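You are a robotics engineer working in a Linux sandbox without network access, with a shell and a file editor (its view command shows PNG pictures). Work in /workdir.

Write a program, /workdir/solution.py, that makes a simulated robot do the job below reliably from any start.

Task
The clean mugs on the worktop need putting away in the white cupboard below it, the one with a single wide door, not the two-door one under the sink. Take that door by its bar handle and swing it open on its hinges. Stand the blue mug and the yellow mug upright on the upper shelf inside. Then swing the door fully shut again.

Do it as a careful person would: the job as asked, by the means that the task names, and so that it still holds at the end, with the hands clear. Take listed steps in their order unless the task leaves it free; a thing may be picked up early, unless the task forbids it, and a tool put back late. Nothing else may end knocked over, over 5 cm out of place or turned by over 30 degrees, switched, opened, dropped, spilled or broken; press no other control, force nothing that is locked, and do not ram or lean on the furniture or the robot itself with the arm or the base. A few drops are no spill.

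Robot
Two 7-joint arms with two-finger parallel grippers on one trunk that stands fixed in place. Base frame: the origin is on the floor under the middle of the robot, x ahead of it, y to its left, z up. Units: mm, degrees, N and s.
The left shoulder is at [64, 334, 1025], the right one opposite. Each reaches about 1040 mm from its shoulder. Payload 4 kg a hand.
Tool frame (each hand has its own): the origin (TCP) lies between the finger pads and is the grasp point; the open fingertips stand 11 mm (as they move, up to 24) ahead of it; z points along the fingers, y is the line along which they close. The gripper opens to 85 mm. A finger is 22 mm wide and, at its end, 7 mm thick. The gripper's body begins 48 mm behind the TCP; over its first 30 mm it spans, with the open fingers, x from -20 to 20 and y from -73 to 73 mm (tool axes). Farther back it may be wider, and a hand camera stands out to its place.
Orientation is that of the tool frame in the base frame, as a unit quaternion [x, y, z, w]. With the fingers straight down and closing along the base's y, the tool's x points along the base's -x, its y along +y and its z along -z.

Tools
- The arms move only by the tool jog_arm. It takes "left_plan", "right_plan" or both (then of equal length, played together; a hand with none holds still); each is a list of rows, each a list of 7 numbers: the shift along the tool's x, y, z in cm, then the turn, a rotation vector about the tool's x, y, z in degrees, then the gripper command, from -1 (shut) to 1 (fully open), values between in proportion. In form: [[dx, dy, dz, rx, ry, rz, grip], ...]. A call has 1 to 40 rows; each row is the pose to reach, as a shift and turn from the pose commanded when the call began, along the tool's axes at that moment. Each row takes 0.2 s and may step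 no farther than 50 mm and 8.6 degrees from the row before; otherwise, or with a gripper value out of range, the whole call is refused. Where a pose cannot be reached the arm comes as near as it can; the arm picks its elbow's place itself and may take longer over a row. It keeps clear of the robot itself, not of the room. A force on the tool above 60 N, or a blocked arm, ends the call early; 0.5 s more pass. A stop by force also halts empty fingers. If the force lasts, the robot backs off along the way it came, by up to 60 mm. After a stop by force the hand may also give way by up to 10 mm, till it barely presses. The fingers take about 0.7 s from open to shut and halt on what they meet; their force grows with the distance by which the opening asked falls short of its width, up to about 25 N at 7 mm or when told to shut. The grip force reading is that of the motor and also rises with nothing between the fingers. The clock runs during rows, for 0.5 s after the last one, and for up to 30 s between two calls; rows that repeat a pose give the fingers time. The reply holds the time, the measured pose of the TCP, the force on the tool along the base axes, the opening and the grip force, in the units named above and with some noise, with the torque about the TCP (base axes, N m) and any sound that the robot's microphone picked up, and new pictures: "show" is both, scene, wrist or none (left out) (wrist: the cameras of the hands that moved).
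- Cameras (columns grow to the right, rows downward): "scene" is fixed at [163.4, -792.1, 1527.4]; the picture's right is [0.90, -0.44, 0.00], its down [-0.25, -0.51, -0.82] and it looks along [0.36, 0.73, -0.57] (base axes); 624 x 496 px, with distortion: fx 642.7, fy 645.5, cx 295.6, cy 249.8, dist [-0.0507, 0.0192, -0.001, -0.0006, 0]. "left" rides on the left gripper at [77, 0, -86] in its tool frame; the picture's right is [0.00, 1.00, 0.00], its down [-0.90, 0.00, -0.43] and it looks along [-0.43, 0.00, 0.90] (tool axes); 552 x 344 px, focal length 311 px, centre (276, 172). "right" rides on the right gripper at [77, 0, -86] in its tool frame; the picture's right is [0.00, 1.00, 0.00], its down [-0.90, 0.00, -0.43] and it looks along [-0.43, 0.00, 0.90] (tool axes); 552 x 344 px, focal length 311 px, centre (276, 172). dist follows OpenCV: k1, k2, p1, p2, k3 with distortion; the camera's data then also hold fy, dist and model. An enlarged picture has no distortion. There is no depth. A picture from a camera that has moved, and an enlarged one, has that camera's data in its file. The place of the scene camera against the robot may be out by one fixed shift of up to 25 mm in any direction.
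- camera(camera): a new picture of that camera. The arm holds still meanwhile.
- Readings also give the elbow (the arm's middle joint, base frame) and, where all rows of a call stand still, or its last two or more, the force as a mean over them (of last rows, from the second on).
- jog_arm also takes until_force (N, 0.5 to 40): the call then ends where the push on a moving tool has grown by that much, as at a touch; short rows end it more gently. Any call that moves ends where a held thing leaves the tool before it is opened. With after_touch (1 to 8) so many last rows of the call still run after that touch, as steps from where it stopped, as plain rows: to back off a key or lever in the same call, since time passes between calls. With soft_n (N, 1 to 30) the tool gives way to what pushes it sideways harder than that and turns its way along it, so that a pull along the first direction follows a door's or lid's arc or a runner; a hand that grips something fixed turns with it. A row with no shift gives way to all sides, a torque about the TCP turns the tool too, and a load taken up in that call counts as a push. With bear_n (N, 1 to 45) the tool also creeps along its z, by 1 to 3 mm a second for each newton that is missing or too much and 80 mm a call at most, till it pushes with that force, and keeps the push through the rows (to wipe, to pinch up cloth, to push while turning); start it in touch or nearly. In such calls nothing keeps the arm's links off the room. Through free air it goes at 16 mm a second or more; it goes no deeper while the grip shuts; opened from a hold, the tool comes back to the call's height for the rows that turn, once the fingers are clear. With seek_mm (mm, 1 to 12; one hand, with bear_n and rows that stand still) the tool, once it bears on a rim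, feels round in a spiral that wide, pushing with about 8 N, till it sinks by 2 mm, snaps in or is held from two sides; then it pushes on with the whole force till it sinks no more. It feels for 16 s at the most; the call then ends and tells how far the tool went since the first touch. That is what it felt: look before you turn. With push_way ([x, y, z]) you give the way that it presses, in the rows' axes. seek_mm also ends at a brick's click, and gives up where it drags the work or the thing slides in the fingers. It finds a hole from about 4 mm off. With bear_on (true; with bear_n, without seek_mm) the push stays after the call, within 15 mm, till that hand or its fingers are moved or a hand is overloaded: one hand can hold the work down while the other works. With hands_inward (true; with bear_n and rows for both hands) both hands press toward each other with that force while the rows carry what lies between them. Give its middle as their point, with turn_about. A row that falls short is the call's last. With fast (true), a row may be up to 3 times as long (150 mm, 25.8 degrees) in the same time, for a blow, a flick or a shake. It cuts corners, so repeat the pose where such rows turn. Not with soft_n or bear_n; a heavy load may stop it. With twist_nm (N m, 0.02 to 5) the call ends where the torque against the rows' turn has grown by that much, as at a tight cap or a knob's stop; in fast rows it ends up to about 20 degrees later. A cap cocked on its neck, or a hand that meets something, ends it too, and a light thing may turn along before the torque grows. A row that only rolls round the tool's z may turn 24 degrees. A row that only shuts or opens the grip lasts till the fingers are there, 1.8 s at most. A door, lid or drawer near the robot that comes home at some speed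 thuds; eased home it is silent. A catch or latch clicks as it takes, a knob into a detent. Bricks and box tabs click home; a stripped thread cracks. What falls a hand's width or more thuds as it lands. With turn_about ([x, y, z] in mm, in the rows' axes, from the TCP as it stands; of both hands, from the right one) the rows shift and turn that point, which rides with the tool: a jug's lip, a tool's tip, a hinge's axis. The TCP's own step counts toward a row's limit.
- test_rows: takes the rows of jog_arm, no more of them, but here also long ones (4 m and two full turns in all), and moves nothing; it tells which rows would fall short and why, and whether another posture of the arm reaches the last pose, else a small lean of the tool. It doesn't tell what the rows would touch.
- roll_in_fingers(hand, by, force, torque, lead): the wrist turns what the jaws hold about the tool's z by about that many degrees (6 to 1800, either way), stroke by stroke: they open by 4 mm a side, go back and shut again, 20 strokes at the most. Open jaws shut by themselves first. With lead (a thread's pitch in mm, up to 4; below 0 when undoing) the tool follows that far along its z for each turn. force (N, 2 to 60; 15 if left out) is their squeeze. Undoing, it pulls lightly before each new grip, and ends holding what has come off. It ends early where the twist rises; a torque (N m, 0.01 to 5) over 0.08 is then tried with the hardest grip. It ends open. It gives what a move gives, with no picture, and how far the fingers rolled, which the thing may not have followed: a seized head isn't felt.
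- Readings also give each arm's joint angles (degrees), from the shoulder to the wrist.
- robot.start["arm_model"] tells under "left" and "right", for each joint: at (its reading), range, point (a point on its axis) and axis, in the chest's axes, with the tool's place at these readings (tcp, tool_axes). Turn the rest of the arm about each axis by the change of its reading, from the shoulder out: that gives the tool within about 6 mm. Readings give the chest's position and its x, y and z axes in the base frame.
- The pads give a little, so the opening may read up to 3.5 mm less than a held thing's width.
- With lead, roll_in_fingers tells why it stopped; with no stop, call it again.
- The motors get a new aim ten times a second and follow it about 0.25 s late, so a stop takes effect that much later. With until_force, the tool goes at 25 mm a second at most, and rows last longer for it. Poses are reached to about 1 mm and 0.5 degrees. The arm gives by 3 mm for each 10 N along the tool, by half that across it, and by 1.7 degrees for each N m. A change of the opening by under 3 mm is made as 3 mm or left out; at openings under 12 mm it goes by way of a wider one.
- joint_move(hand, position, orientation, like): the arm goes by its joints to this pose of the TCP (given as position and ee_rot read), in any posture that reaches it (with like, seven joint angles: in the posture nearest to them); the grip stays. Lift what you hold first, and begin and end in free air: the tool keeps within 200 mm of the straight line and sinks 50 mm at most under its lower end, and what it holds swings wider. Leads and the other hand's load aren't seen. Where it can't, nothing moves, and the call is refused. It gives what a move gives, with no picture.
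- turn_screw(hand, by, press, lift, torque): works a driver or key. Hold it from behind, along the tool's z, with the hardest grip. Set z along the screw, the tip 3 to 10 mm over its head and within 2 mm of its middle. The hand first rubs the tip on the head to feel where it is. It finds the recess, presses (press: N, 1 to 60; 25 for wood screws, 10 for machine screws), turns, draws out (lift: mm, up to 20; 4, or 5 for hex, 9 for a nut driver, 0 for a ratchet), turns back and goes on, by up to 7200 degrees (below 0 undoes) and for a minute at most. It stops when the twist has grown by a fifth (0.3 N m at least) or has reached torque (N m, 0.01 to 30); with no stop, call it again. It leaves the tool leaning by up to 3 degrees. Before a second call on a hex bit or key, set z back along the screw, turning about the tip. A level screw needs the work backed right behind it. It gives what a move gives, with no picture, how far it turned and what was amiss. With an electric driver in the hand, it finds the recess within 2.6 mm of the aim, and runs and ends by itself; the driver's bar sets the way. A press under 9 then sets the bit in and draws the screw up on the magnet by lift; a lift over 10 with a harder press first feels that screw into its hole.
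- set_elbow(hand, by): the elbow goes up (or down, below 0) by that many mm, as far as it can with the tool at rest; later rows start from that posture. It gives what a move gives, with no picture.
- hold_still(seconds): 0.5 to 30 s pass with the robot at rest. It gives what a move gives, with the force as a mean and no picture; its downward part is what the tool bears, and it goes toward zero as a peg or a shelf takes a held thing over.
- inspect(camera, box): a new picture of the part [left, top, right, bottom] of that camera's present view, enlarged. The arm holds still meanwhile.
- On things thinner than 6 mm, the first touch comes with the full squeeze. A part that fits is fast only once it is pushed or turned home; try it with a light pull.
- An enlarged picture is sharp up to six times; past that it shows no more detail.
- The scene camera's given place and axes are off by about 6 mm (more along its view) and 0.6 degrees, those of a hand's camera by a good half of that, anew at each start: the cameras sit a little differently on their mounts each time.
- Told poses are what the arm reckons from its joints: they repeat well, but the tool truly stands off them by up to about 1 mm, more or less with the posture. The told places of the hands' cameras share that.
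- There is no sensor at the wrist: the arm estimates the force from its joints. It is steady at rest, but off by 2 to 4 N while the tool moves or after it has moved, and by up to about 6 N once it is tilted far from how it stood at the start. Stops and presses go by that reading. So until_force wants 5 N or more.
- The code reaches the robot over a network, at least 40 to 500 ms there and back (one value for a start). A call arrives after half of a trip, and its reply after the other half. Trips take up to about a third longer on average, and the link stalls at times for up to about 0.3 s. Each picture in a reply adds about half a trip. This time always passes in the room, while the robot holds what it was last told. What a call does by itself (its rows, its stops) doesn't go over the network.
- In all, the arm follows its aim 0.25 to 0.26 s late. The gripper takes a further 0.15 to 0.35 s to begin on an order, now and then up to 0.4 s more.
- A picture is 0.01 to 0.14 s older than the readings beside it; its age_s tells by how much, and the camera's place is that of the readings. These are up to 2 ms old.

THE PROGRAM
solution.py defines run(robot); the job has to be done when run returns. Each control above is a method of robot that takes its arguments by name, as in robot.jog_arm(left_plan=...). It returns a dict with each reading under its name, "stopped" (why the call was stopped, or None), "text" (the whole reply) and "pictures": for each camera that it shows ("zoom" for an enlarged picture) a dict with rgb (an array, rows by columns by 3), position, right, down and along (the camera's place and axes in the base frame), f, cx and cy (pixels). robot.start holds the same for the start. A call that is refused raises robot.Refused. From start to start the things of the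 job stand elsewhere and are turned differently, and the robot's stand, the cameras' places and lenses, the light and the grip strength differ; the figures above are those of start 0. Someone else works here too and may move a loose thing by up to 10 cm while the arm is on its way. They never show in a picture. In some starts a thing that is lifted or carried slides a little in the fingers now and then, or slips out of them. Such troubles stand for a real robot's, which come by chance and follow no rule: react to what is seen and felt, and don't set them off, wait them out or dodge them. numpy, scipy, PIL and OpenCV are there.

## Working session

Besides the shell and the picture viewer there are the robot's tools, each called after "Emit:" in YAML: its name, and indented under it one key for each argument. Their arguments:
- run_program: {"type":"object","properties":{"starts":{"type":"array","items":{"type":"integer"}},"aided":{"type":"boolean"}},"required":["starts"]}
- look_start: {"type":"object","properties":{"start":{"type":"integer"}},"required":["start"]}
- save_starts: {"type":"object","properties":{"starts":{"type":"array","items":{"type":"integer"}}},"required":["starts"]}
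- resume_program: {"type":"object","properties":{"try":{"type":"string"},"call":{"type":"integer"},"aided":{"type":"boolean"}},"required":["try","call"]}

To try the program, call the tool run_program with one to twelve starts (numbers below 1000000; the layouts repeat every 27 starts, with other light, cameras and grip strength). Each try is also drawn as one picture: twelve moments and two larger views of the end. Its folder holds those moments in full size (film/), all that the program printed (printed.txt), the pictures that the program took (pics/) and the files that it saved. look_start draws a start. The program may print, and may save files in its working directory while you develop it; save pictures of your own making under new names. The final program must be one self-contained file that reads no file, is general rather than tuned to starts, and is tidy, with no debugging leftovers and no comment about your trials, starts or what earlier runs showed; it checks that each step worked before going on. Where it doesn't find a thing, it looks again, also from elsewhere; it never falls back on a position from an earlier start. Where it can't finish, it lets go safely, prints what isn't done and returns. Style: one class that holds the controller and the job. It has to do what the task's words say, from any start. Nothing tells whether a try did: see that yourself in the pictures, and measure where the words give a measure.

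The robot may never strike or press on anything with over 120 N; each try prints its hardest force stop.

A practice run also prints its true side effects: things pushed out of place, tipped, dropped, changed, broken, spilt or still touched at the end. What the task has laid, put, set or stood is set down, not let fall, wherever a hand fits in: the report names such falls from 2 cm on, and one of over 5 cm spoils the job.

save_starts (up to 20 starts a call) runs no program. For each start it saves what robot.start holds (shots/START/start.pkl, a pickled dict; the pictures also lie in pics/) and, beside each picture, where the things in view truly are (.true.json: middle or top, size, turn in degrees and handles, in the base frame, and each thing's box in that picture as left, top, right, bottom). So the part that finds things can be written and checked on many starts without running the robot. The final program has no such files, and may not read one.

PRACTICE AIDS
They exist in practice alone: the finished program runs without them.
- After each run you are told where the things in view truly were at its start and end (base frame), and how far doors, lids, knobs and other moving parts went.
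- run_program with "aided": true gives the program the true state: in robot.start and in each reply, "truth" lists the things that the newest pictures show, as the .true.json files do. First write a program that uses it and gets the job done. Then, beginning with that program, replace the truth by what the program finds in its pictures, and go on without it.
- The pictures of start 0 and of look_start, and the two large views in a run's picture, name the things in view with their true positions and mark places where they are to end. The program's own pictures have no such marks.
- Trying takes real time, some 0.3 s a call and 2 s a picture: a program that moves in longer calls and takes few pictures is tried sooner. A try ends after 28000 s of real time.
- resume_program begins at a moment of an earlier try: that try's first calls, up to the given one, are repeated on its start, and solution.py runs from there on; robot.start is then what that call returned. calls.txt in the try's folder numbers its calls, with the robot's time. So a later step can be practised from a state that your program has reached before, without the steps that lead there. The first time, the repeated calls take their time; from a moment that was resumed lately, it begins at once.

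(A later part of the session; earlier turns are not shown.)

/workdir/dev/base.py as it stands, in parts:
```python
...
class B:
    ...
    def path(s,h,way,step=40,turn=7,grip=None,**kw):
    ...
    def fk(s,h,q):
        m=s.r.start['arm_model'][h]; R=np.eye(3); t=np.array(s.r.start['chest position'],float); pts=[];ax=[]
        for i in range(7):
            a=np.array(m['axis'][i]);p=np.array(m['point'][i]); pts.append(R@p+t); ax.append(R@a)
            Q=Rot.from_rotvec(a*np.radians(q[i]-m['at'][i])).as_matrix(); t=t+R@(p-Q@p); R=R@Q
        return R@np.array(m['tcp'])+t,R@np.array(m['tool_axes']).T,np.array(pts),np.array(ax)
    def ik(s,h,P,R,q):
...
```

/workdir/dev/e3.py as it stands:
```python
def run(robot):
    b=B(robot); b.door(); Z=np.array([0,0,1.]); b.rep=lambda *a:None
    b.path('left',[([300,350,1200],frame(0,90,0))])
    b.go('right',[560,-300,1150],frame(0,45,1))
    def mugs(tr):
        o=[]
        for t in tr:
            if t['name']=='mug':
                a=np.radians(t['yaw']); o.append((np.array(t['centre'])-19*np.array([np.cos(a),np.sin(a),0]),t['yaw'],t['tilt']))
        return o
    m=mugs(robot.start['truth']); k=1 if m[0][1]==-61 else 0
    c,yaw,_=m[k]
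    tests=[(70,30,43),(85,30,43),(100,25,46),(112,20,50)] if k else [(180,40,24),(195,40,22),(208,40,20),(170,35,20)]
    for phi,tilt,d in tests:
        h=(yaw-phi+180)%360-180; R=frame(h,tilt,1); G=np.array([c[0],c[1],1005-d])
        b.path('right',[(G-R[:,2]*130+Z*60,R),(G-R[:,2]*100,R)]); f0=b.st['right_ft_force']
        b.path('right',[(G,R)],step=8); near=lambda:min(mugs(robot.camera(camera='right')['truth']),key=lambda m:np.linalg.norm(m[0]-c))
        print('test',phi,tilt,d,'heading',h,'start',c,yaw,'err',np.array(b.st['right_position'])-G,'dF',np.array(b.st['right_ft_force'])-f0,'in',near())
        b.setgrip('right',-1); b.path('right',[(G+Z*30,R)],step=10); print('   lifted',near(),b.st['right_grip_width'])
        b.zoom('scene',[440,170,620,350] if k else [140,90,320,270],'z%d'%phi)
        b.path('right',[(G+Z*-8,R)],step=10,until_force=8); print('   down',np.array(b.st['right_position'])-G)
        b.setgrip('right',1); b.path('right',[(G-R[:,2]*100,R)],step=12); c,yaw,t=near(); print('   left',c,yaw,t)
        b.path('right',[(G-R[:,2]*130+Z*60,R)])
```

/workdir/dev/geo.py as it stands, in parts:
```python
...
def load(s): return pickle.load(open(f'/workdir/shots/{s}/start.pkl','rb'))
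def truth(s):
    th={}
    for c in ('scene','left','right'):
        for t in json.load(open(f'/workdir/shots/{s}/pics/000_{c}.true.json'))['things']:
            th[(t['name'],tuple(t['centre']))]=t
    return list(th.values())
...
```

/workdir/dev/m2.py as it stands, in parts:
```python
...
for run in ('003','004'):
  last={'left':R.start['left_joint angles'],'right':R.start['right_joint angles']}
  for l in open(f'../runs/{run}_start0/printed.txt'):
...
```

View /workdir/dev/m.png

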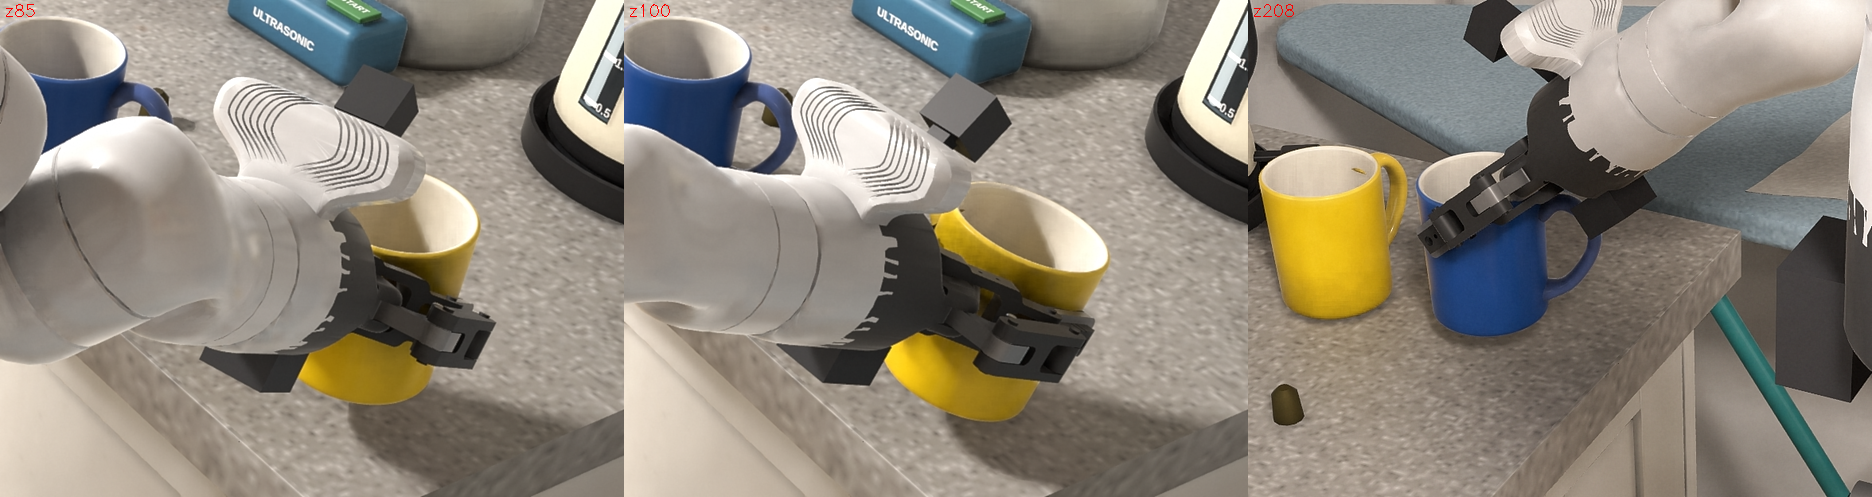

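```bash
cd /workdir; cat > dev/p1_head.py <<'E'
"""Put the blue and the yellow mug on the upper shelf of the single-door cupboard.

Units are mm, degrees and N. Poses are 4 x 4 matrices in the cupboard frame: its origin is on the
floor under the hinge, x points into the cupboard, y along the shut door and z up. Where that frame
and the mugs lie is found in the pictures; only the shapes of the things are given here.
"""
import itertools
from types import SimpleNamespace

import cv2
import numpy as np
from scipy import ndimage, optimize
from scipy.spatial.transform import Rotation


class MugStower:
    """The controller of both arms, and the job."""

    class Trouble(Exception):
        """A step did not work."""

    HANDS = ("left", "right")
    COLOURS = ("blue", "yellow")

    # The cupboard.
    WORKTOP, UNDERSIDE, OVERHANG, COUNTER_END = 910.0, 870.0, 38.0, -25.0
    DOOR_WIDTH, DOOR_THICKNESS, DOOR_BOTTOM, DOOR_TOP = 596.0, 18.0, 152.0, 868.0
    BAR, BAR_ENDS, BAR_RADIUS, BAR_GRIP = (-38.0, 560.0), (661.0, 831.0), 6.0, 795.0
    SHELF_FRONT, INNER_WALLS = 27.0, (38.0, 572.0)
    # Boxes (least corner, greatest corner) that the arms keep out of.
    KEEP_OUT = (
        ((-38, -30, 868), (620, 2500, 910)),      # worktop
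        ((18, -30, 848), (620, 2500, 870)),       # rail under it
        ((0, -30, 0), (620, 38, 870)),            # side of the cupboard at the hinge
        ((0, 572, 0), (620, 2500, 870)),          # other side, and the next cupboards
        ((-46, 680, 0), (0, 2500, 870)),          # their handles
        ((260, -30, 910), (620, 2500, 1130)),     # things at the back of the worktop
        ((95, 420, 910), (620, 2500, 1060)),      # things by the sink
        ((-800, -700, 0), (800, -90, 885)),       # ironing board
        ((-800, -700, 0), (800, -140, 1040)),     # things on it
    )

    # A mug: its frame is in the middle of its foot, with x toward the handle.
    MUG_RADIUS, MUG_HEIGHT, MUG_OPENING = 39.3, 95.0, 37.3
    MUG_HANDLE = ((39, 75), (46, 80), (52, 81.5), (62, 76), (69, 67), (72.5, 56), (69, 39),
                  (57, 23), (48, 17), (39, 17))

    # The robot: its plate and posts in the base frame, and balls (x, y, z, radius) in the tool
    # frame that cover the hand and one open finger.
    BODY = (((-100, -465, 690), (165, 465, 740)), ((-70, -30, 740), (-10, 30, 1600)))
    HAND_BALLS = ((0, 0, -100, 42), (0, 0, -150, 42), (0, 0, -200, 44), (0, 0, -255, 50),
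                  (-45, 0, -92, 20), (-45, 0, -115, 20), (83, 0, -99, 22), (55, 0, -120, 15),
                  (60, 25, -158, 28), (60, -25, -158, 28))
    FINGER_BALLS = ((0, 47, 2, 12), (0, 52, -20, 14), (0, 59, -42, 16), (0, 57, -70, 18),
                    (0, 28, -62, 20))
    FULL_OPENING = 85.0
    PARKED = (-15.0, -12.0, 0.0, 80.0, 0.0, 105.0, 0.0)

    def __init__(self, robot):
        self.robot = robot
        self.state = robot.start
        self.opening = {hand: self.FULL_OPENING for hand in self.HANDS}
        self.cupboard = np.eye(4)      # the cupboard frame in the base frame
        self.door_angle = 0.0
        self.door_plan = None
        self.shelf = None              # height of the upper shelf
        self.mugs = {}                 # colour: pose, as last seen
        self.stowed = set()
        self.holding = None            # the plan of the mug that is in a hand
        self.lens_fix = {hand: np.eye(4) for hand in self.HANDS}

    # ---------------------------------------------------------------- geometry

    @staticmethod
    def pose(place=(0, 0, 0), yaw=0.0, pitch=0.0, roll=0.0):
        matrix = np.eye(4)
        matrix[:3, :3] = Rotation.from_euler("ZYX", (yaw, pitch, roll), degrees=True).as_matrix()
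        matrix[:3, 3] = place
        return matrix

    @classmethod
    def hand_pose(cls, place, heading, tilt):
        """Fingers point along the heading, tilted down from level, with the camera on top."""
        return cls.pose(place, heading, tilt - 90.0, 180.0)

    @classmethod
    def backed_off(cls, pose, distance):
        return pose @ cls.pose((0, 0, -distance))

    @classmethod
    def raised(cls, pose, height):
        return cls.pose((0, 0, height)) @ pose

    @staticmethod
    def placed(pose, points):
        """Points given in the frame of the pose (or of a stack of poses), seen from outside."""
        return np.asarray(points, float) @ np.swapaxes(pose[..., :3, :3], -1, -2) + pose[..., None, :3, 3]

    @staticmethod
    def wrapped(angle):
        return (angle + 180.0) % 360.0 - 180.0

    @staticmethod
    def yaw_of(pose):
        return np.degrees(np.arctan2(pose[1, 0], pose[0, 0]))

    @staticmethod
    def lean_of(pose):
        return np.degrees(np.arccos(np.clip(pose[2, 2], -1, 1)))

    @staticmethod
    def box_distance(points, box):
        low, high = np.asarray(box, float)
        outside = np.abs(points - (low + high) / 2) - (high - low) / 2
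        return np.linalg.norm(np.maximum(outside, 0), axis=-1) + np.minimum(outside.max(axis=-1), 0)

    @staticmethod
    def interpolated(routes, pace, turn=6.5):
        """Even steps along routes (count, waypoints, 4, 4), and for each step the leg it is on."""
        steps, legs = [], []
        for leg in range(routes.shape[1] - 1):
            first, last = routes[:, leg], routes[:, leg + 1]
            shift = last[:, :3, 3] - first[:, :3, 3]
            twist = Rotation.from_matrix(last[:, :3, :3] @ first[:, :3, :3].swapaxes(1, 2)).as_rotvec()
            count = int(np.ceil(max(1, np.linalg.norm(shift, axis=1).max() / pace,
                                    np.degrees(np.linalg.norm(twist, axis=1).max()) / turn)))
            for share in np.arange(1, count + 1) / count:
                step = first.copy()
                step[:, :3, :3] = Rotation.from_rotvec(twist * share).as_matrix() @ first[:, :3, :3]
                step[:, :3, 3] += shift * share
                steps.append(step)
                legs.append(leg)
        return np.stack(steps, axis=1), np.array(legs)

    # ---------------------------------------------------------------- arm model and clearance

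    def joints(self, hand):
        return np.array(self.state[hand + "_joint angles"], float)

    def tool(self, hand):
        pose = np.eye(4)
        pose[:3, :3] = Rotation.from_quat(self.state[hand + "_ee_rot"]).as_matrix()
        pose[:3, 3] = self.state[hand + "_position"]
        return np.linalg.inv(self.cupboard) @ pose

    def force(self, hand):
        return self.cupboard[:3, :3].T @ np.array(self.state[hand + "_ft_force"], float)

    def chain(self, hand, postures):
        """Tool poses, joint points and joint axes for postures (count, 7)."""
        model = self.robot.start["arm_model"][hand]
        chest = self.pose(self.robot.start["chest position"])
        link = np.tile(np.linalg.inv(self.cupboard) @ chest, (len(postures), 1, 1))
        points, axes = [], []
        for point, axis, change in zip(np.array(model["point"]), np.array(model["axis"]),
                                       np.radians(postures - model["at"]).T):
            points.append(link[:, :3, :3] @ point + link[:, :3, 3])
            axes.append(link[:, :3, :3] @ axis)
            joint = np.tile(np.eye(4), (len(postures), 1, 1))
            joint[:, :3, :3] = Rotation.from_rotvec(change[:, None] * axis).as_matrix()
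            joint[:, :3, 3] = point - joint[:, :3, :3] @ point
            link = link @ joint
        tool = self.pose(model["tcp"])
        tool[:3, :3] = Rotation.from_matrix(np.transpose(model["tool_axes"])).as_matrix()
        return link @ tool, np.stack(points, axis=1), np.stack(axes, axis=1)

    def solved(self, hand, postures, goals, rounds):
        """The postures, moved toward the goal poses by the least joint motion as the arm does."""
        low, high = np.transpose(self.robot.start["arm_model"][hand]["range"])
        lever = 300.0
        for _ in range(rounds):
            tools, points, axes = self.chain(hand, postures)
            twist = Rotation.from_matrix(goals[:, :3, :3] @ tools[:, :3, :3].swapaxes(1, 2)).as_rotvec()
            error = np.hstack([(goals[:, :3, 3] - tools[:, :3, 3]) / lever, twist])
            jacobian = np.dstack([np.cross(axes, tools[:, None, :3, 3] - points) / lever, axes])
            normal = jacobian.swapaxes(1, 2) @ jacobian + 1e-3 * np.eye(6)
            change = np.degrees(jacobian @ np.linalg.solve(normal, error[..., None]))[..., 0]
            change /= np.maximum(1, np.abs(change).max(axis=1, keepdims=True) / 15)
            postures = np.clip(postures + change, low, high)
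        return postures

    def postures_for(self, hand, goals, swivels=0.0):
        """Elbow-up postures at the goal poses; a swivel leans the elbow to one side."""
        model = self.robot.start["arm_model"][hand]
        wrists = self.placed(self.cupboard @ goals, [(0, 0, -310)])[:, 0] - model["point"][1]
        seeds = np.tile((0.0, 30.0, 0.0, 85.0, 0.0, 20.0, 0.0), (len(goals), 1))
        seeds[:, 0] = np.degrees(np.arctan2(wrists[:, 1], wrists[:, 0])) * model["axis"][0][2] + swivels
        seeds[:, 2] = swivels
        return self.solved(hand, seeds, goals, 30)

    def balls(self, hand, postures, opening):
        """Centres and radii of balls that cover the arm, with a reserve for the elbow's play."""
        tools, points, _ = self.chain(hand, postures)
        shoulder, elbow, wrist = points[:, 1], points[:, 3], points[:, 5]
        arm = [shoulder + (elbow - shoulder) * share for share in (0.45, 0.65, 0.85)]
        arm += [elbow + (wrist - elbow) * share for share in np.linspace(0, 1, 6)]
        finger = np.array(self.FINGER_BALLS, float)
        finger[:, 1] -= (self.FULL_OPENING - opening) / 2 * np.array([1, 1, 0.85, 0.4, 0.3])
        grip = np.vstack([self.HAND_BALLS, finger, finger * (1, -1, 1, 1)])
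        centres = np.hstack([np.stack(arm, axis=1), self.placed(tools, grip[:, :3])])
        return centres, np.r_[70, 75, 80, 80, 75, 70, 65, 62, 60, grip[:, 3]]

    def distance_to_robot(self, hand, points):
        """Distance to the robot's plate and posts and to the arm of the other hand."""
        in_base = self.placed(self.cupboard, points)
        found = [self.box_distance(in_base, box) for box in self.BODY]
        for side in self.HANDS:
            x, y, _ = self.robot.start["arm_model"][side]["point"][0]
            found.append(self.box_distance(in_base, ((x, y, 740), (x, y, 1025))) - 58)
        other = self.HANDS[hand == "left"]
        centres, radii = self.balls(other, self.joints(other)[None], self.FULL_OPENING)
        for centre, radius in zip(centres[0], np.minimum(radii, 55)):
            found.append(np.linalg.norm(points - centre, axis=-1) - radius)
        return np.min(found, axis=0)

    def distance_to_loose(self, points, door_angles, but):
        """Distance of points (count, balls, 3) to the door and to the mugs but the one named."""
        turns = Rotation.from_euler("z", np.reshape(door_angles, (-1, 1)), degrees=True).as_matrix()
        on_door = points @ turns
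        found = [self.box_distance(on_door, ((0, 0, self.DOOR_BOTTOM),
                                             (self.DOOR_THICKNESS, self.DOOR_WIDTH, self.DOOR_TOP)))]
        for colour, mug in self.mugs.items():
            if colour != but:
                local = self.placed(np.linalg.inv(mug), points)
                round_body = np.stack([np.hypot(local[..., 0], local[..., 1]), local[..., 2]], axis=-1)
                found.append(self.box_distance(round_body, ((-self.MUG_RADIUS, 0),
                                                            (self.MUG_RADIUS, self.MUG_HEIGHT))))
                found.append(self.box_distance(local, ((0, -7, 12), (77, 7, 86))))
        return np.min(found, axis=0)

    def leeway(self, hand, postures, opening, door_angles=None, but=None):
        """Room left at each posture: mm to the nearest obstacle, or as much to a joint's end."""
        centres, radii = self.balls(hand, postures, opening)
        door_angles = self.door_angle if door_angles is None else door_angles
        distance = np.minimum(self.distance_to_robot(hand, centres),
                              self.distance_to_loose(centres, door_angles, but))
        boxes = list(self.KEEP_OUT)
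        if self.shelf is not None:
            boxes.append(((self.SHELF_FRONT, 0, 0), (620, self.DOOR_WIDTH, self.shelf)))
        for box in boxes:
            distance = np.minimum(distance, self.box_distance(centres, box))
        low, high = np.transpose(self.robot.start["arm_model"][hand]["range"])
        low[3] = 14.0                   # an elbow straighter than this is at the end of its reach
        slack = np.minimum(postures - low, high - postures).min(axis=1)
        return np.minimum((distance - radii).min(axis=1), 3 * slack)

    def rehearse(self, hand, postures, routes, opening, but=None, door_angles=None, grips=None):
        """Play routes in the model. Gives the leeway on each leg, and the last postures.

        door_angles is the door's angle at each waypoint; grips are poses of a held mug in the tool.
        """
        steps, legs = self.interpolated(routes, 40.0)
        angles = np.full(len(legs), self.door_angle)
        if door_angles is not None:
            for leg in set(legs):
                angles[legs == leg] = np.linspace(*door_angles[leg:leg + 2], np.sum(legs == leg) + 1)[1:]
        room = np.full((len(routes), routes.shape[1] - 1), np.inf)
        for goals, leg, angle in zip(steps.swapaxes(0, 1), legs, angles):
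            before, postures = postures, self.solved(hand, postures, goals, 3)
            tools = self.chain(hand, postures)[0]
            miss = np.abs(self.placed(tools, 100 * np.eye(3)) - self.placed(goals, 100 * np.eye(3)))
            found = [room[:, leg], self.leeway(hand, postures, opening, angle, but),
                     40 - 10 * miss.max(axis=(1, 2)), 2 * (40 - np.abs(postures - before).max(axis=1))]
            if grips is not None:
                centres = self.placed(goals @ grips, ((0, 0, 25), (0, 0, 70), (55, 0, 52)))
                found.append((self.distance_to_loose(centres, angle, but) - (45, 45, 25)).min(axis=1))
            room[:, leg] = np.min(found, axis=0)
        return room, postures

    # ---------------------------------------------------------------- moving

    def jog(self, hand, rows, **options):
        command = 2 * self.opening[hand] / self.FULL_OPENING - 1
        plan = [[*map(float, row), command] for row in rows]
        self.state = self.robot.jog_arm(**{hand + "_plan": plan}, **options)
        return self.state["stopped"]

    def glide(self, hand, route, pace=40.0, start=None, **options):
        """Move the tool through the poses in straight lines. Gives why it stopped early, if so.

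        start is the pose last commanded, where a load keeps the tool off it.
        """
        here = self.tool(hand) if start is None else start
        steps = self.interpolated(np.array([[here, *route]]), pace)[0][0]
        for first in range(0, len(steps), 40):
            part = np.linalg.inv(here) @ steps[first:first + 40]
            turns = Rotation.from_matrix(part[:, :3, :3]).as_rotvec(degrees=True)
            stopped = self.jog(hand, np.hstack([part[:, :3, 3] / 10, turns]), **options)
            if stopped:
                return stopped
            here = here @ part[-1]
        return None

    def travel(self, hand, route, pace=40.0):
        """Glide through free air, and check that the tool arrived."""
        stopped = self.glide(hand, route, pace)
        if stopped or np.linalg.norm(self.tool(hand)[:3, 3] - route[-1][:3, 3]) > 12:
            raise self.Trouble(f"the {hand} hand did not arrive: {stopped or 'out of reach'}")

    def set_opening(self, hand, opening):
        self.opening[hand] = opening
        self.jog(hand, np.zeros((2, 6)))
        return self.state[hand + "_grip_width"]

    def take_posture(self, hand, posture):
        """Go by the joints to a posture high above the furniture, by way of parking if need be."""
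        if np.abs(self.joints(hand) - posture).max() < 3:
            return
        way = np.linspace(self.joints(hand), posture, 20)
        stages = [posture]
        if self.leeway(hand, way, self.opening[hand])[2:-2].min() < 10:
            stages.insert(0, np.array(self.PARKED))
        for stage in stages:
            goal = self.cupboard @ self.chain(hand, stage[None])[0][0]
            self.state = self.robot.joint_move(
                hand=hand, position=goal[:3, 3].tolist(), like=stage.tolist(),
                orientation=Rotation.from_matrix(goal[:3, :3]).as_quat().tolist())
            if self.state["stopped"]:
                raise self.Trouble(f"the {hand} arm was stopped: {self.state['stopped']}")

    def park(self, hand):
        self.take_posture(hand, np.array(self.PARKED))

    def gate(self, pose):
        """The pose above the given one, from which the arm may move freely by its joints."""
        return self.raised(pose, max(40.0, 1130.0 - pose[2, 3]))

E
cat > dev/p3_job.py <<'E'
    # ---------------------------------------------------------------- the door

    def on_bar(self, style, angle):
        """The tool's pose on the bar. It starts flat under the worktop and steepens once clear."""
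        share = np.clip((angle - 5.0) / 30.0, 0, 1)
        heading = style.shut_skew + (style.open_skew - style.shut_skew) * share
        hold = self.hand_pose((*self.BAR, self.BAR_GRIP), heading, 30.0 + (style.tilt - 30.0) * share)
        return self.pose(yaw=angle) @ hold

    def bar_views(self, style):
        """Two poses from which the hand's camera sees the bar, from either side."""
        return [self.hand_pose((-190, self.BAR[1] + side, 850), style.shut_skew - side / 6, 20.0)
                for side in (-75, 75)]

    def widest_door_angle(self, hand):
        """The door swings toward the robot and has to stop short of it."""
        angles = np.arange(0.0, 83.0)
        rim = [(x, y, z) for x, y in (self.BAR, (0, self.DOOR_WIDTH), (self.DOOR_THICKNESS, self.DOOR_WIDTH))
               for z in (720, 830)]
        points = self.placed(np.array([self.pose(yaw=angle) for angle in angles]), rim)
        free = np.minimum.accumulate(self.distance_to_robot(hand, points).min(axis=1)) > 25
        return angles[free].max(initial=0.0)

    def plan_door(self):
        """Choose the hand and the way of holding the bar that open the door widest."""
        plans = []
        for hand in self.HANDS:
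            styles = [SimpleNamespace(hand=hand, shut_skew=shut, open_skew=wide, tilt=tilt, swivel=swivel)
                      for shut, wide, tilt, swivel in itertools.product(
                          (0, -15, 15), (0, -15, 15), (65, 75, 85), (0, -30, 30))]
            angles = np.linspace(0, self.widest_door_angle(hand), 25)
            routes = []
            for style in styles:
                views, shut = self.bar_views(style), self.on_bar(style, 0)
                routes.append([self.gate(views[0]), *views, self.backed_off(shut, 90), shut])
            routes = np.array(routes)
            firsts = self.postures_for(hand, routes[:, 0], np.array([style.swivel for style in styles]))
            approach, postures = self.rehearse(hand, firsts, routes, 45.0)
            arcs = np.array([[self.on_bar(style, angle) for angle in angles] for style in styles])
            swing, _ = self.rehearse(hand, postures, arcs, 25.0, door_angles=angles)
            room = np.minimum.accumulate(np.c_[approach.min(axis=1), swing], axis=1)
            for style, first, along in zip(styles, firsts, room):
                if along[0] >= 8:
                    last = np.flatnonzero(along >= 8)[-1]
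                    style.posture, style.angle = first, angles[last]
                    style.merit = (style.angle + 0.5 * min(along[last], 20) + 0.1 * np.minimum(along, 20).mean()
                                   - 0.05 * (abs(style.shut_skew) + abs(style.open_skew)))
                    plans.append(style)
        if not plans or max(plan.angle for plan in plans) < 45:
            raise self.Trouble("no arm can swing the door")
        return max(plans, key=lambda plan: plan.merit)

    def grip_bar(self, plan):
        """From just before the bar, close the fingers on it. Tells whether they hold it."""
        hold = self.on_bar(plan, self.door_angle)
        stopped = self.glide(plan.hand, [hold], 10.0, until_force=12)
        if not stopped and abs(self.set_opening(plan.hand, 0.0) - 2 * self.BAR_RADIUS) < 4:
            return True
        self.leave_bar(plan)
        return False

    def leave_bar(self, plan):
        self.set_opening(plan.hand, 45.0)
        self.travel(plan.hand, [self.backed_off(self.tool(plan.hand), 90)], 20.0)

    def swing_door(self, plan, goal):
        """Lead the held bar along its arc, and fit the hinge to where the bar leads the hand."""
        hand = plan.hand
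        aim = self.cupboard @ self.tool(hand)
        while abs(goal - self.door_angle) > 0.01:
            reach = 3.0 if self.door_angle < 2 else 12.0
            angle = self.door_angle + np.clip(goal - self.door_angle, -reach, reach)
            arc = [self.on_bar(plan, a) for a in np.linspace(self.door_angle, angle, 5)[1:]]
            stopped = self.glide(hand, arc, 4.0 if reach < 5 else 16.0, np.linalg.inv(self.cupboard) @ aim)
            if abs(self.state[hand + "_grip_width"] - 2 * self.BAR_RADIUS) > 6:
                raise self.Trouble("the bar left the fingers")
            place = self.tool(hand)[:2, 3]
            if stopped:
                self.door_angle = np.degrees(np.arctan2(place[1], place[0]) - np.arctan2(*self.BAR[::-1]))
                raise self.Trouble(f"the door stuck: {stopped}")
            aim, self.door_angle = self.cupboard @ arc[-1], angle
            astray = place * (1 - np.hypot(*self.BAR) / np.hypot(*place))
            self.cupboard = self.cupboard @ self.pose((*astray, 0))
        return np.linalg.inv(self.cupboard) @ aim

    def open_door(self):
        plan = self.door_plan = self.plan_door()
        hand = plan.hand
        self.take_posture(hand, plan.posture)
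        self.measure_cupboard(hand, self.bar_views(plan))
        self.opening[hand] = 45.0
        self.travel(hand, [self.backed_off(self.on_bar(plan, 0), 90)])
        if not self.grip_bar(plan):
            raise self.Trouble("the fingers missed the bar")
        plan.shut = self.cupboard @ self.tool(hand)
        self.swing_door(plan, plan.angle)
        self.leave_bar(plan)
        self.check_door(hand)
        self.travel(hand, [self.gate(self.tool(hand))])
        plan.posture = self.joints(hand)
        self.park(hand)

    def shut_door(self):
        plan = self.door_plan
        hand = plan.hand
        self.park(self.HANDS[hand == "left"])
        self.take_posture(hand, plan.posture)
        self.opening[hand] = 45.0
        self.travel(hand, [self.backed_off(self.on_bar(plan, self.door_angle), 90)])
        self.check_door(hand)
        if not self.grip_bar(plan):
            raise self.Trouble("the fingers missed the bar")
        aim = self.swing_door(plan, 1.5)
        self.glide(hand, [self.pose((12, 0, 0)) @ self.on_bar(plan, 0)], 3.0, aim, until_force=20)
        self.door_angle = 0.0
        self.leave_bar(plan)
        self.check_door(hand)
        view = self.bar_views(plan)[0]
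        self.travel(hand, [view, self.gate(view)])
        self.park(hand)

    # ---------------------------------------------------------------- the mugs

    def body_grasps(self, mug):
        """Grasps round the body, with the handle ahead of the fingertips or under the palm."""
        grasps = []
        for heading in np.arange(-75.0, 76.0, 5.0):
            off = abs(self.wrapped(self.yaw_of(mug) - heading))
            if off <= 54:
                ways = [(tilt, 34.0, 0.3 * max(0, off - 35) + 0.2 * (30 - tilt)) for tilt in (30.0, 20.0)]
            elif off >= 156:
                ways = [(40.0, 22.0, 8 + 0.3 * (180 - off))]
            else:
                ways = []
            for tilt, depth, cost in ways:
                axis = self.pose(mug[:3, 3] + (0, 0, self.MUG_HEIGHT - depth), heading)
                grasps.append(SimpleNamespace(pose=axis @ self.hand_pose((-2, 0, 0), 0, tilt), heading=heading,
                                              cost=cost, opening=self.FULL_OPENING, width=(72, 83)))
        return grasps

    def rim_grasps(self, mug):
        """Pinches of the wall, on the side away from the handle."""
        grasps = []
        for heading in np.arange(-70.0, 71.0, 10.0):
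            side = -np.sign(self.wrapped(self.yaw_of(mug) - heading)) or 1.0
            for tilt, depth, cost in ((45.0, 9.0, 0.0), (35.0, 3.0, 6.0)):
                axis = self.pose(mug[:3, 3] + (0, 0, self.MUG_HEIGHT - depth), heading)
                grasps.append(SimpleNamespace(pose=axis @ self.hand_pose((0, 34 * side, 0), 0, tilt),
                                              heading=heading, cost=cost, opening=36.0, width=(4, 22)))
        return grasps

    def ways_to_shelf(self, hand, mug, heading):
        """Routes of the mug to places on the shelf, each with its cost."""
        yaw, outside, depth = self.yaw_of(mug), -140.0, 125.0
        for lift, y, facing, slant in itertools.product(
                (30.0, 125.0), (170.0, 245.0, 320.0, 395.0, 470.0), (-30.0, -10.0, 10.0, 30.0), (0, 1)):
            turned = yaw + facing - heading
            entry = y - 0.6 * np.tan(np.radians(facing)) * (depth - outside)
            level = mug[2, 3] + lift
            drawn = (self.pose((outside, entry, level), turned) if slant
                     else self.pose((outside, mug[1, 3], level), yaw))
            route = [self.raised(mug, lift), drawn, self.pose((outside, entry, level - 30), turned),
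                     self.pose((outside, entry, self.shelf + 45), turned),
                     self.pose((depth, y, self.shelf + 40), turned), self.pose((depth, y, self.shelf), turned)]
            if not self.stowed and y == 320.0:
                continue                # the first mug leaves the middle free for the second
            yield route, 0.05 * lift + 0.03 * abs(facing)

    def ways_to_turn(self, hand, mug, heading):
        """Routes that set the mug back on the worktop with its handle turned away from the arm."""
        shoulder = self.chain(hand, self.joints(hand)[None])[1][0, 1]
        places = [mug[:2, 3]] + [(45.0, y) for y in (70.0, 140.0, 210.0, 280.0)]
        for (x, y), facing in itertools.product(places, np.arange(-70.0, 71.0, 10.0)):
            turned = self.yaw_of(mug) + facing - heading
            away = np.degrees(np.arctan2(y - shoulder[1], x - shoulder[0])) * 0.7
            goal = self.pose((x, y, self.WORKTOP), turned)
            yield ([self.raised(mug, 18), self.raised(goal, 18), goal],
                   0.4 * max(30, abs(self.wrapped(turned - away))) + 0.01 * np.hypot(*(mug[:2, 3] - (x, y))))

    def way_out(self, tool):
        """The poses by which the open hand leaves a mug and rises clear of the furniture."""
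        route = [self.backed_off(tool, 110)]
        if tool[2, 3] < self.UNDERSIDE:
            route.append(self.pose((-150 - route[0][0, 3], 0, 0)) @ route[0])
        return route + [self.gate(route[-1])]

    def plan_transfer(self, colour, grasps, ways):
        """The best hand, grasp and route for a mug, or None."""
        mug, plans = self.mugs[colour], []
        for hand in self.HANDS if grasps else ():
            opening = grasps[0].opening
            picks = list(itertools.product(grasps, (0.0, -25.0, 25.0)))
            routes = np.array([[self.gate(self.backed_off(grasp.pose, 110)), self.backed_off(grasp.pose, 110),
                                grasp.pose] for grasp, _ in picks])
            firsts = self.postures_for(hand, routes[:, 0], np.array([swivel for _, swivel in picks]))
            room, postures = self.rehearse(hand, firsts, routes, opening, but=colour)
            room = room.min(axis=1)
            merit = np.minimum(room, 25) - [grasp.cost + 0.02 * abs(swivel) for grasp, swivel in picks]
            options = [SimpleNamespace(hand=hand, colour=colour, grasp=picks[k][0], pick=k, route=route,
                                       posture=firsts[k], cost=cost + picks[k][0].cost,
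                                       grip=np.linalg.inv(picks[k][0].pose) @ mug)
                       for k in np.argsort(-merit)[:15] if room[k] >= 5
                       for route, cost in ways(hand, mug, picks[k][0].heading)]
            if not options:
                continue
            chosen = [option.pick for option in options]
            grips = np.array([option.grip for option in options])
            carries = np.array([[mug, *option.route] for option in options]) @ np.linalg.inv(grips)[:, None]
            carrying, ends = self.rehearse(hand, postures[chosen], carries, opening, but=colour, grips=grips)
            exits = np.array([[tool, *self.way_out(tool)] for tool in carries[:, -1]])
            leaving, _ = self.rehearse(hand, ends, exits, opening, but=colour)
            for option, least in zip(options, np.c_[room[chosen], carrying, leaving].min(axis=1)):
                option.room, option.merit = least, min(least, 25) - option.cost
            plans += [option for option in options if option.room >= 5]
        return max(plans, key=lambda plan: plan.merit, default=None)

    def pick_up(self, plan):
        """Approach the mug, looking again on the way, and grip it. Tells whether it is held."""
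        hand, colour = plan.hand, plan.colour
        planned = self.mugs[colour]
        self.take_posture(hand, plan.posture)
        self.opening[hand] = plan.grasp.opening
        grasp = plan.grasp.pose
        for distance, pace in ((110, 30.0), (60, 15.0), (0, 8.0)):
            stopped = self.glide(hand, [self.backed_off(grasp, distance)], pace,
                                 **({} if distance > 100 else {"until_force": 10}))
            seen = None if stopped else self.see_mug(hand, colour, self.mugs[colour])
            if seen is not None:
                self.mugs[colour] = seen
            if (seen is None or np.linalg.norm(seen[:3, 3] - planned[:3, 3]) > 15
                    or abs(self.wrapped(self.yaw_of(seen) - self.yaw_of(planned))) > 15):
                break
            grasp = self.pose(seen[:3, 3] - planned[:3, 3]) @ plan.grasp.pose
        else:
            if plan.grasp.width[0] < self.set_opening(hand, 0.0) < plan.grasp.width[1]:
                plan.grip = np.linalg.inv(self.tool(hand)) @ seen
                self.holding = plan
                return True
            self.set_opening(hand, plan.grasp.opening)
        back = self.backed_off(self.tool(hand), 110 - distance)
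        self.travel(hand, [back, self.gate(back)], 25.0)
        return False

    def still_held(self, plan):
        """Look at the mug in the hand, and note how it sits there now."""
        if self.state[plan.hand + "_grip_width"] < plan.grasp.width[0]:
            return False
        grip = self.see_grip(plan)
        if grip is not None:
            plan.grip = grip
        return True

    def carry(self, plan):
        """Take the held mug along its route and set it down. Tells whether it got there."""
        hand = plan.hand
        for waypoint in plan.route[:-1]:
            stopped = self.glide(hand, [waypoint @ np.linalg.inv(plan.grip)], 25.0)
            if not self.still_held(plan):
                return False
            if stopped:
                raise self.Trouble(f"the {plan.colour} mug met something: {stopped}")
        return self.set_down(plan, plan.route[-1])

    def set_down(self, plan, goal):
        """Lower the held mug, upright, until the surface bears it."""
        hand = plan.hand
        for _ in range(5):
            touched = self.glide(hand, [self.raised(goal, -10) @ np.linalg.inv(plan.grip)], 5.0, until_force=8)
            if not self.still_held(plan):
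                return False
            mug = self.tool(hand) @ plan.grip
            if self.lean_of(mug) > 4:
                self.glide(hand, [self.raised(goal, 15) @ np.linalg.inv(plan.grip)], 8.0)
            elif touched and abs(mug[2, 3] - goal[2, 3]) < 7:
                return True
        raise self.Trouble(f"the {plan.colour} mug would not stand")

    def let_go(self, plan):
        """Open the fingers, withdraw, and see whether the mug stands where it was set."""
        hand, colour = plan.hand, plan.colour
        expected = self.tool(hand) @ plan.grip
        self.set_opening(hand, plan.grasp.opening)
        self.holding = None
        route = self.way_out(self.tool(hand))
        self.travel(hand, route[:1], 12.0)
        surface = self.shelf if expected[2, 3] < self.UNDERSIDE else self.WORKTOP
        seen = self.see_mug(hand, colour, self.pose((*expected[:2, 3], surface), self.yaw_of(expected)))
        self.mugs.pop(colour)
        if seen is not None:
            self.mugs[colour] = seen
            if surface == self.shelf:
                self.stowed.add(colour)
        self.travel(hand, route[1:])

    def next_plan(self, colours):
        """A mug that can go straight to the shelf; failing that, one to be turned first."""
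        for grasps, ways in ((self.body_grasps, self.ways_to_shelf), (self.rim_grasps, self.ways_to_turn)):
            plans = [self.plan_transfer(colour, grasps(self.mugs[colour]), ways) for colour in colours]
            if any(plans):
                return max(filter(None, plans), key=lambda plan: plan.merit)
        raise self.Trouble("no arm can take the " + " or the ".join(colours) + " mug")

    def stow_mugs(self):
        hand = self.HANDS[self.door_plan.hand == "left"]
        self.measure_shelf(hand)
        for _ in range(10):
            waiting = [colour for colour in self.COLOURS if colour not in self.stowed]
            if not waiting:
                return
            self.find_mugs(hand, waiting)
            self.park(hand)
            plan = self.next_plan(waiting)
            hand = plan.hand
            if self.pick_up(plan):
                self.carry(plan)
                self.let_go(plan)
        raise self.Trouble("too many attempts")

    def run(self):
        self.find_cupboard()
        for hand in self.HANDS:
            self.park(hand)
        self.open_door()
        self.stow_mugs()
        self.shut_door()
        self.park(self.door_plan.hand)


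def run(robot):
    MugStower(robot).run()
E
cat > dev/p2_truth.py <<'E'
    def _truth(self, name):
        return [t for t in self.state['truth'] if t['name']==name]
    def _mugs(self):
        out=[]
        for t in self._truth('mug'):
            out.append((np.linalg.inv(self.cupboard)@self.pose(t['centre'],t['yaw'])@self.pose((-19,0,-47.3)),t['tilt']))
        return out
    def find_cupboard(self):
        t=self._truth('laundry counter cupboard door')[0]; d=np.array(t['handles'][0])-t['pivot']
        self.cupboard=self.pose((*t['pivot'][:2],0),np.degrees(np.arctan2(d[1],d[0]))-93.88)
        for c,(m,_) in zip(self.COLOURS,self._mugs()): self.mugs[c]=m
    def measure_cupboard(self,hand,views):
        for v in views:
            self.travel(hand,[v]); self.state=self.robot.camera(camera=hand)
    def check_door(self,hand): self.state=self.robot.camera(camera=hand)
    def _view(self,hand,views):
        gates=np.array([self.gate(v) for v in views]); firsts=self.postures_for(hand,gates)
        room,_=self.rehearse(hand,firsts,np.stack([gates,views],axis=1),85.)
        k=np.argmax(np.minimum(room[:,0],25)-0.01*np.arange(len(views)))
        self.take_posture(hand,firsts[k]); self.opening[hand]=85.; self.travel(hand,[views[k]]); self.state=self.robot.camera(camera=hand)
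    def measure_shelf(self,hand):
        self._view(hand,np.array([self.hand_pose((-150,y,z),h,25) for z in (760,850) for y in (330,400) for h in (0,15,-15,30,-30)]))
        print('shelf',[t for t in self.state['truth'] if 'shelf' in t['name'] or t.get('centre',[0,0,999])[2]<860 and 'door' not in t['name']])
        self.shelf=520.; self.travel(hand,[self.gate(self.tool(hand))])
    def find_mugs(self,hand,colours):
        self._view(hand,np.array([self.hand_pose((x,y,1130),h,30) for x in (-60,-120) for y in (180,250) for h in (0,15,-15,30,-30)]))
        ms=[m for m,_ in self._mugs() if m[2,3]>880]
        for c in colours: self.mugs[c]=min(ms,key=lambda m:np.linalg.norm(m[:3,3]-self.mugs[c][:3,3])) if c in self.mugs else ms[-1]
    def see_mug(self,hand,colour,guess):
        self.state=self.robot.camera(camera=hand)
        m,t=min(self._mugs(),key=lambda m:np.linalg.norm(m[0][:3,3]-guess[:3,3]))
        return m if t<5 else None
    def see_grip(self,plan):
        self.state=self.robot.camera(camera=plan.hand); guess=self.tool(plan.hand)@plan.grip
        m,t=min(self._mugs(),key=lambda m:np.linalg.norm(m[0][:3,3]-guess[:3,3]))
        print('   in hand: shift',(m[:3,3]-guess[:3,3]).round(1),'yaw %.0f'%self.wrapped(self.yaw_of(m)-self.yaw_of(guess)),'tilt',t,'w',self.state[plan.hand+'_grip_width'])
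        return None

E
cat > dev/log.py <<'E'


import pickle as _pk, time as _tm
np.set_printoptions(precision=1,suppress=True,linewidth=200)
class _Proxy:
    def __init__(s,robot): s._r=robot; s.start=robot.start; s.Refused=robot.Refused; s.n=0; s.log=[('start',{},robot.start)]
    def __getattr__(s,name):
        f=getattr(s._r,name)
        def call(**kw):
            s.n+=1
            try: r=f(**kw)
            except s.Refused as e: print(s.n,name,'REFUSED',e); raise
            s.log.append((name,kw,r))
            h=kw.get('hand') or ('left' if 'left_plan' in kw else 'right' if 'right_plan' in kw else None)
            if h and name!='test_rows':
                extra=[l for l in r['text'].split('\n') if not l.startswith(('left_','right_','time','chest','left joints','right joints'))]
                print('  ',s.n,name[:3],h[0],'t',r['time'],'p',r[h+'_position'],'F',r[h+'_ft_force'],'w',r[h+'_grip_width'],'q',[round(v) for v in r[h+'_joint angles']],' | '.join(extra)[:160])
            return r
        return call
def _trace(name):
    f=getattr(MugStower,name,None)
    if f is None: return
    def g(self,*a,**k):
        t=_tm.process_time(); print('>',name,*[x for x in a if isinstance(x,(str,list)) and len(str(x))<40]); r=f(self,*a,**k)
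        if isinstance(r,SimpleNamespace):
            d={k:(np.round(v,1) if isinstance(v,(float,np.ndarray)) else v) for k,v in vars(r).items() if k not in('route','grip','grasp','pick')}
            if hasattr(r,'grasp'): d.update(heading=r.grasp.heading,opening=r.grasp.opening,gcost=round(r.grasp.cost,1),goal=r.route[-1][:3,3].round(),lift=r.route[0][2,3])
            print('<',name,' '.join(f'{k}={v}' for k,v in d.items()),'cpu %.1f'%(_tm.process_time()-t))
        elif isinstance(r,np.ndarray) and r.shape==(4,4): print('<',name,r[:3,3],'yaw %.1f lean %.1f'%(self.yaw_of(r),self.lean_of(r)))
        elif r is not None: print('<',name,r)
        return r
    setattr(MugStower,name,g)
for _n in 'find_cupboard measure_cupboard plan_door open_door shut_door check_door measure_shelf find_mugs next_plan pick_up carry set_down let_go see_mug withdraw'.split(): _trace(_n)
def run(robot):
    p=_Proxy(robot)
    try: MugStower(p).run()
    finally: _pk.dump(p.log,open('log.pkl','wb'))
E
cat dev/p1_head.py dev/p2_truth.py dev/p3_job.py > dev/sol_truth.py
cat > dev/offplan.py <<'E'
import sys,time; sys.path.insert(0,'/workdir/dev')
from geo import load,truth
import numpy as np
from sol_truth import MugStower
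np.set_printoptions(precision=0,suppress=True,linewidth=200)
for s in map(int,sys.argv[1:]):
    class R: start=load(s)
    R.start['truth']=truth(s)
    m=MugStower(R); m.state=dict(R.start); m.find_cupboard()
    for h in m.HANDS: m.state[h+'_joint angles']=m.PARKED
    t=time.time(); p=m.plan_door(); m.door_angle=p.angle; m.shelf=520.
    print(s,m.cupboard[:2,3],'door',p.hand,'%.0f/%.0f'%(p.angle,m.widest_door_angle(p.hand)),p.shut_skew,p.open_skew,p.tilt,p.swivel,'merit %.0f'%p.merit,'%.1fs'%(time.time()-t))
    for i in range(5):
        w=[c for c in m.COLOURS if c not in m.stowed]
        if not w: break
        t=time.time()
        try: p=m.next_plan(w)
        except m.Trouble as e: print('   FAIL',e); break
        g=m.mugs[p.colour]
        print('    ',p.colour,g[:2,3],'yaw %.0f'%m.yaw_of(g),p.hand,'open',p.grasp.opening,'head',p.grasp.heading,'gcost %.0f'%p.grasp.cost,'room %.0f'%p.room,'lift',p.route[0][2,3].round(),'to',p.route[-1][:3,3],'%.0f'%m.yaw_of(p.route[-1]),'%.1fs'%(time.time()-t))
        m.mugs[p.colour]=p.route[-1]
        if p.route[-1][2,3]<600: m.stowed.add(p.colour)
E
export OMP_NUM_THREADS=1 OPENBLAS_NUM_THREADS=1; (python3 dev/offplan.py 0 1 2 3 4 > /tmp/a.txt 2>&1 & python3 dev/offplan.py 5 8 14 15 > /tmp/b.txt 2>&1; wait); cat /tmp/a.txt /tmp/b.txt
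```

```text
Traceback (most recent call last):
  File "/workdir/dev/offplan.py", line 11, in <module>
    t=time.time(); p=m.plan_door(); m.door_angle=p.angle; m.shelf=520.
                     ~~~~~~~~~~~^^
  File "/workdir/dev/sol_truth.py", line 415, in plan_door
    raise self.Trouble("no arm can swing the door")
sol_truth.MugStower.Trouble: no arm can swing the door
Traceback (most recent call last):
  File "/workdir/dev/offplan.py", line 11, in <module>
    t=time.time(); p=m.plan_door(); m.door_angle=p.angle; m.shelf=520.
                     ~~~~~~~~~~~^^
  File "/workdir/dev/sol_truth.py", line 415, in plan_door
    raise self.Trouble("no arm can swing the door")
sol_truth.MugStower.Trouble: no arm can swing the door
```

```bash
cd /workdir; cat > dev/dbg.py <<'E'
import sys; sys.path.insert(0,'/workdir/dev')
from geo import load,truth
import numpy as np
from types import SimpleNamespace
from sol_truth import MugStower
np.set_printoptions(precision=1,suppress=True,linewidth=200)
s=int(sys.argv[1])
class R: start=load(s)
R.start['truth']=truth(s)
m=MugStower(R); m.state=dict(R.start); m.find_cupboard()
for h in m.HANDS: m.state[h+'_joint angles']=m.PARKED
print(m.hand_pose((0,0,0),0,30))
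for hand in m.HANDS:
    print(hand,m.widest_door_angle(hand),m.chain(hand,np.array([m.PARKED]))[0][0][:3,3])
    st=SimpleNamespace(shut_skew=0,open_skew=0,tilt=75)
    v=m.bar_views(st); sh=m.on_bar(st,0); r=np.array([[m.gate(v[0]),*v,m.backed_off(sh,90),sh]])
    q=m.postures_for(hand,r[:,0]); print(q,m.leeway(hand,q,45.)); print(m.rehearse(hand,q,r,45.))
E
python3 dev/dbg.py 0
```

```text
[[ 0.5 -0.   0.9  0. ]
 [ 0.  -1.  -0.   0. ]
 [ 0.9  0.  -0.5  0. ]
 [ 0.   0.   0.   1. ]]
left 75.0 [-474.2  749.3 1247.1]
[[105.4  44.7  94.7 115.2   1.4   8.3 -49.7]] [-72.5]
(array([[-69.1, -40.3,  10. ,  22.7]]), array([[ 58.1,  80. ,  66.2, 111.9,  18.6, -45.4, -82.4]]))
right 75.0 [-474.1  -33.2 1247. ]
[[102.1  44.8  75.6  96.2  -2.2   7.5 -44.2]] [-62.6]
(array([[-62.6, -63.2,   9.8,  22.7]]), array([[ 74.3,  90.2,  75.6,  50.5, -33.9,  29.7, -55.9]]))
```

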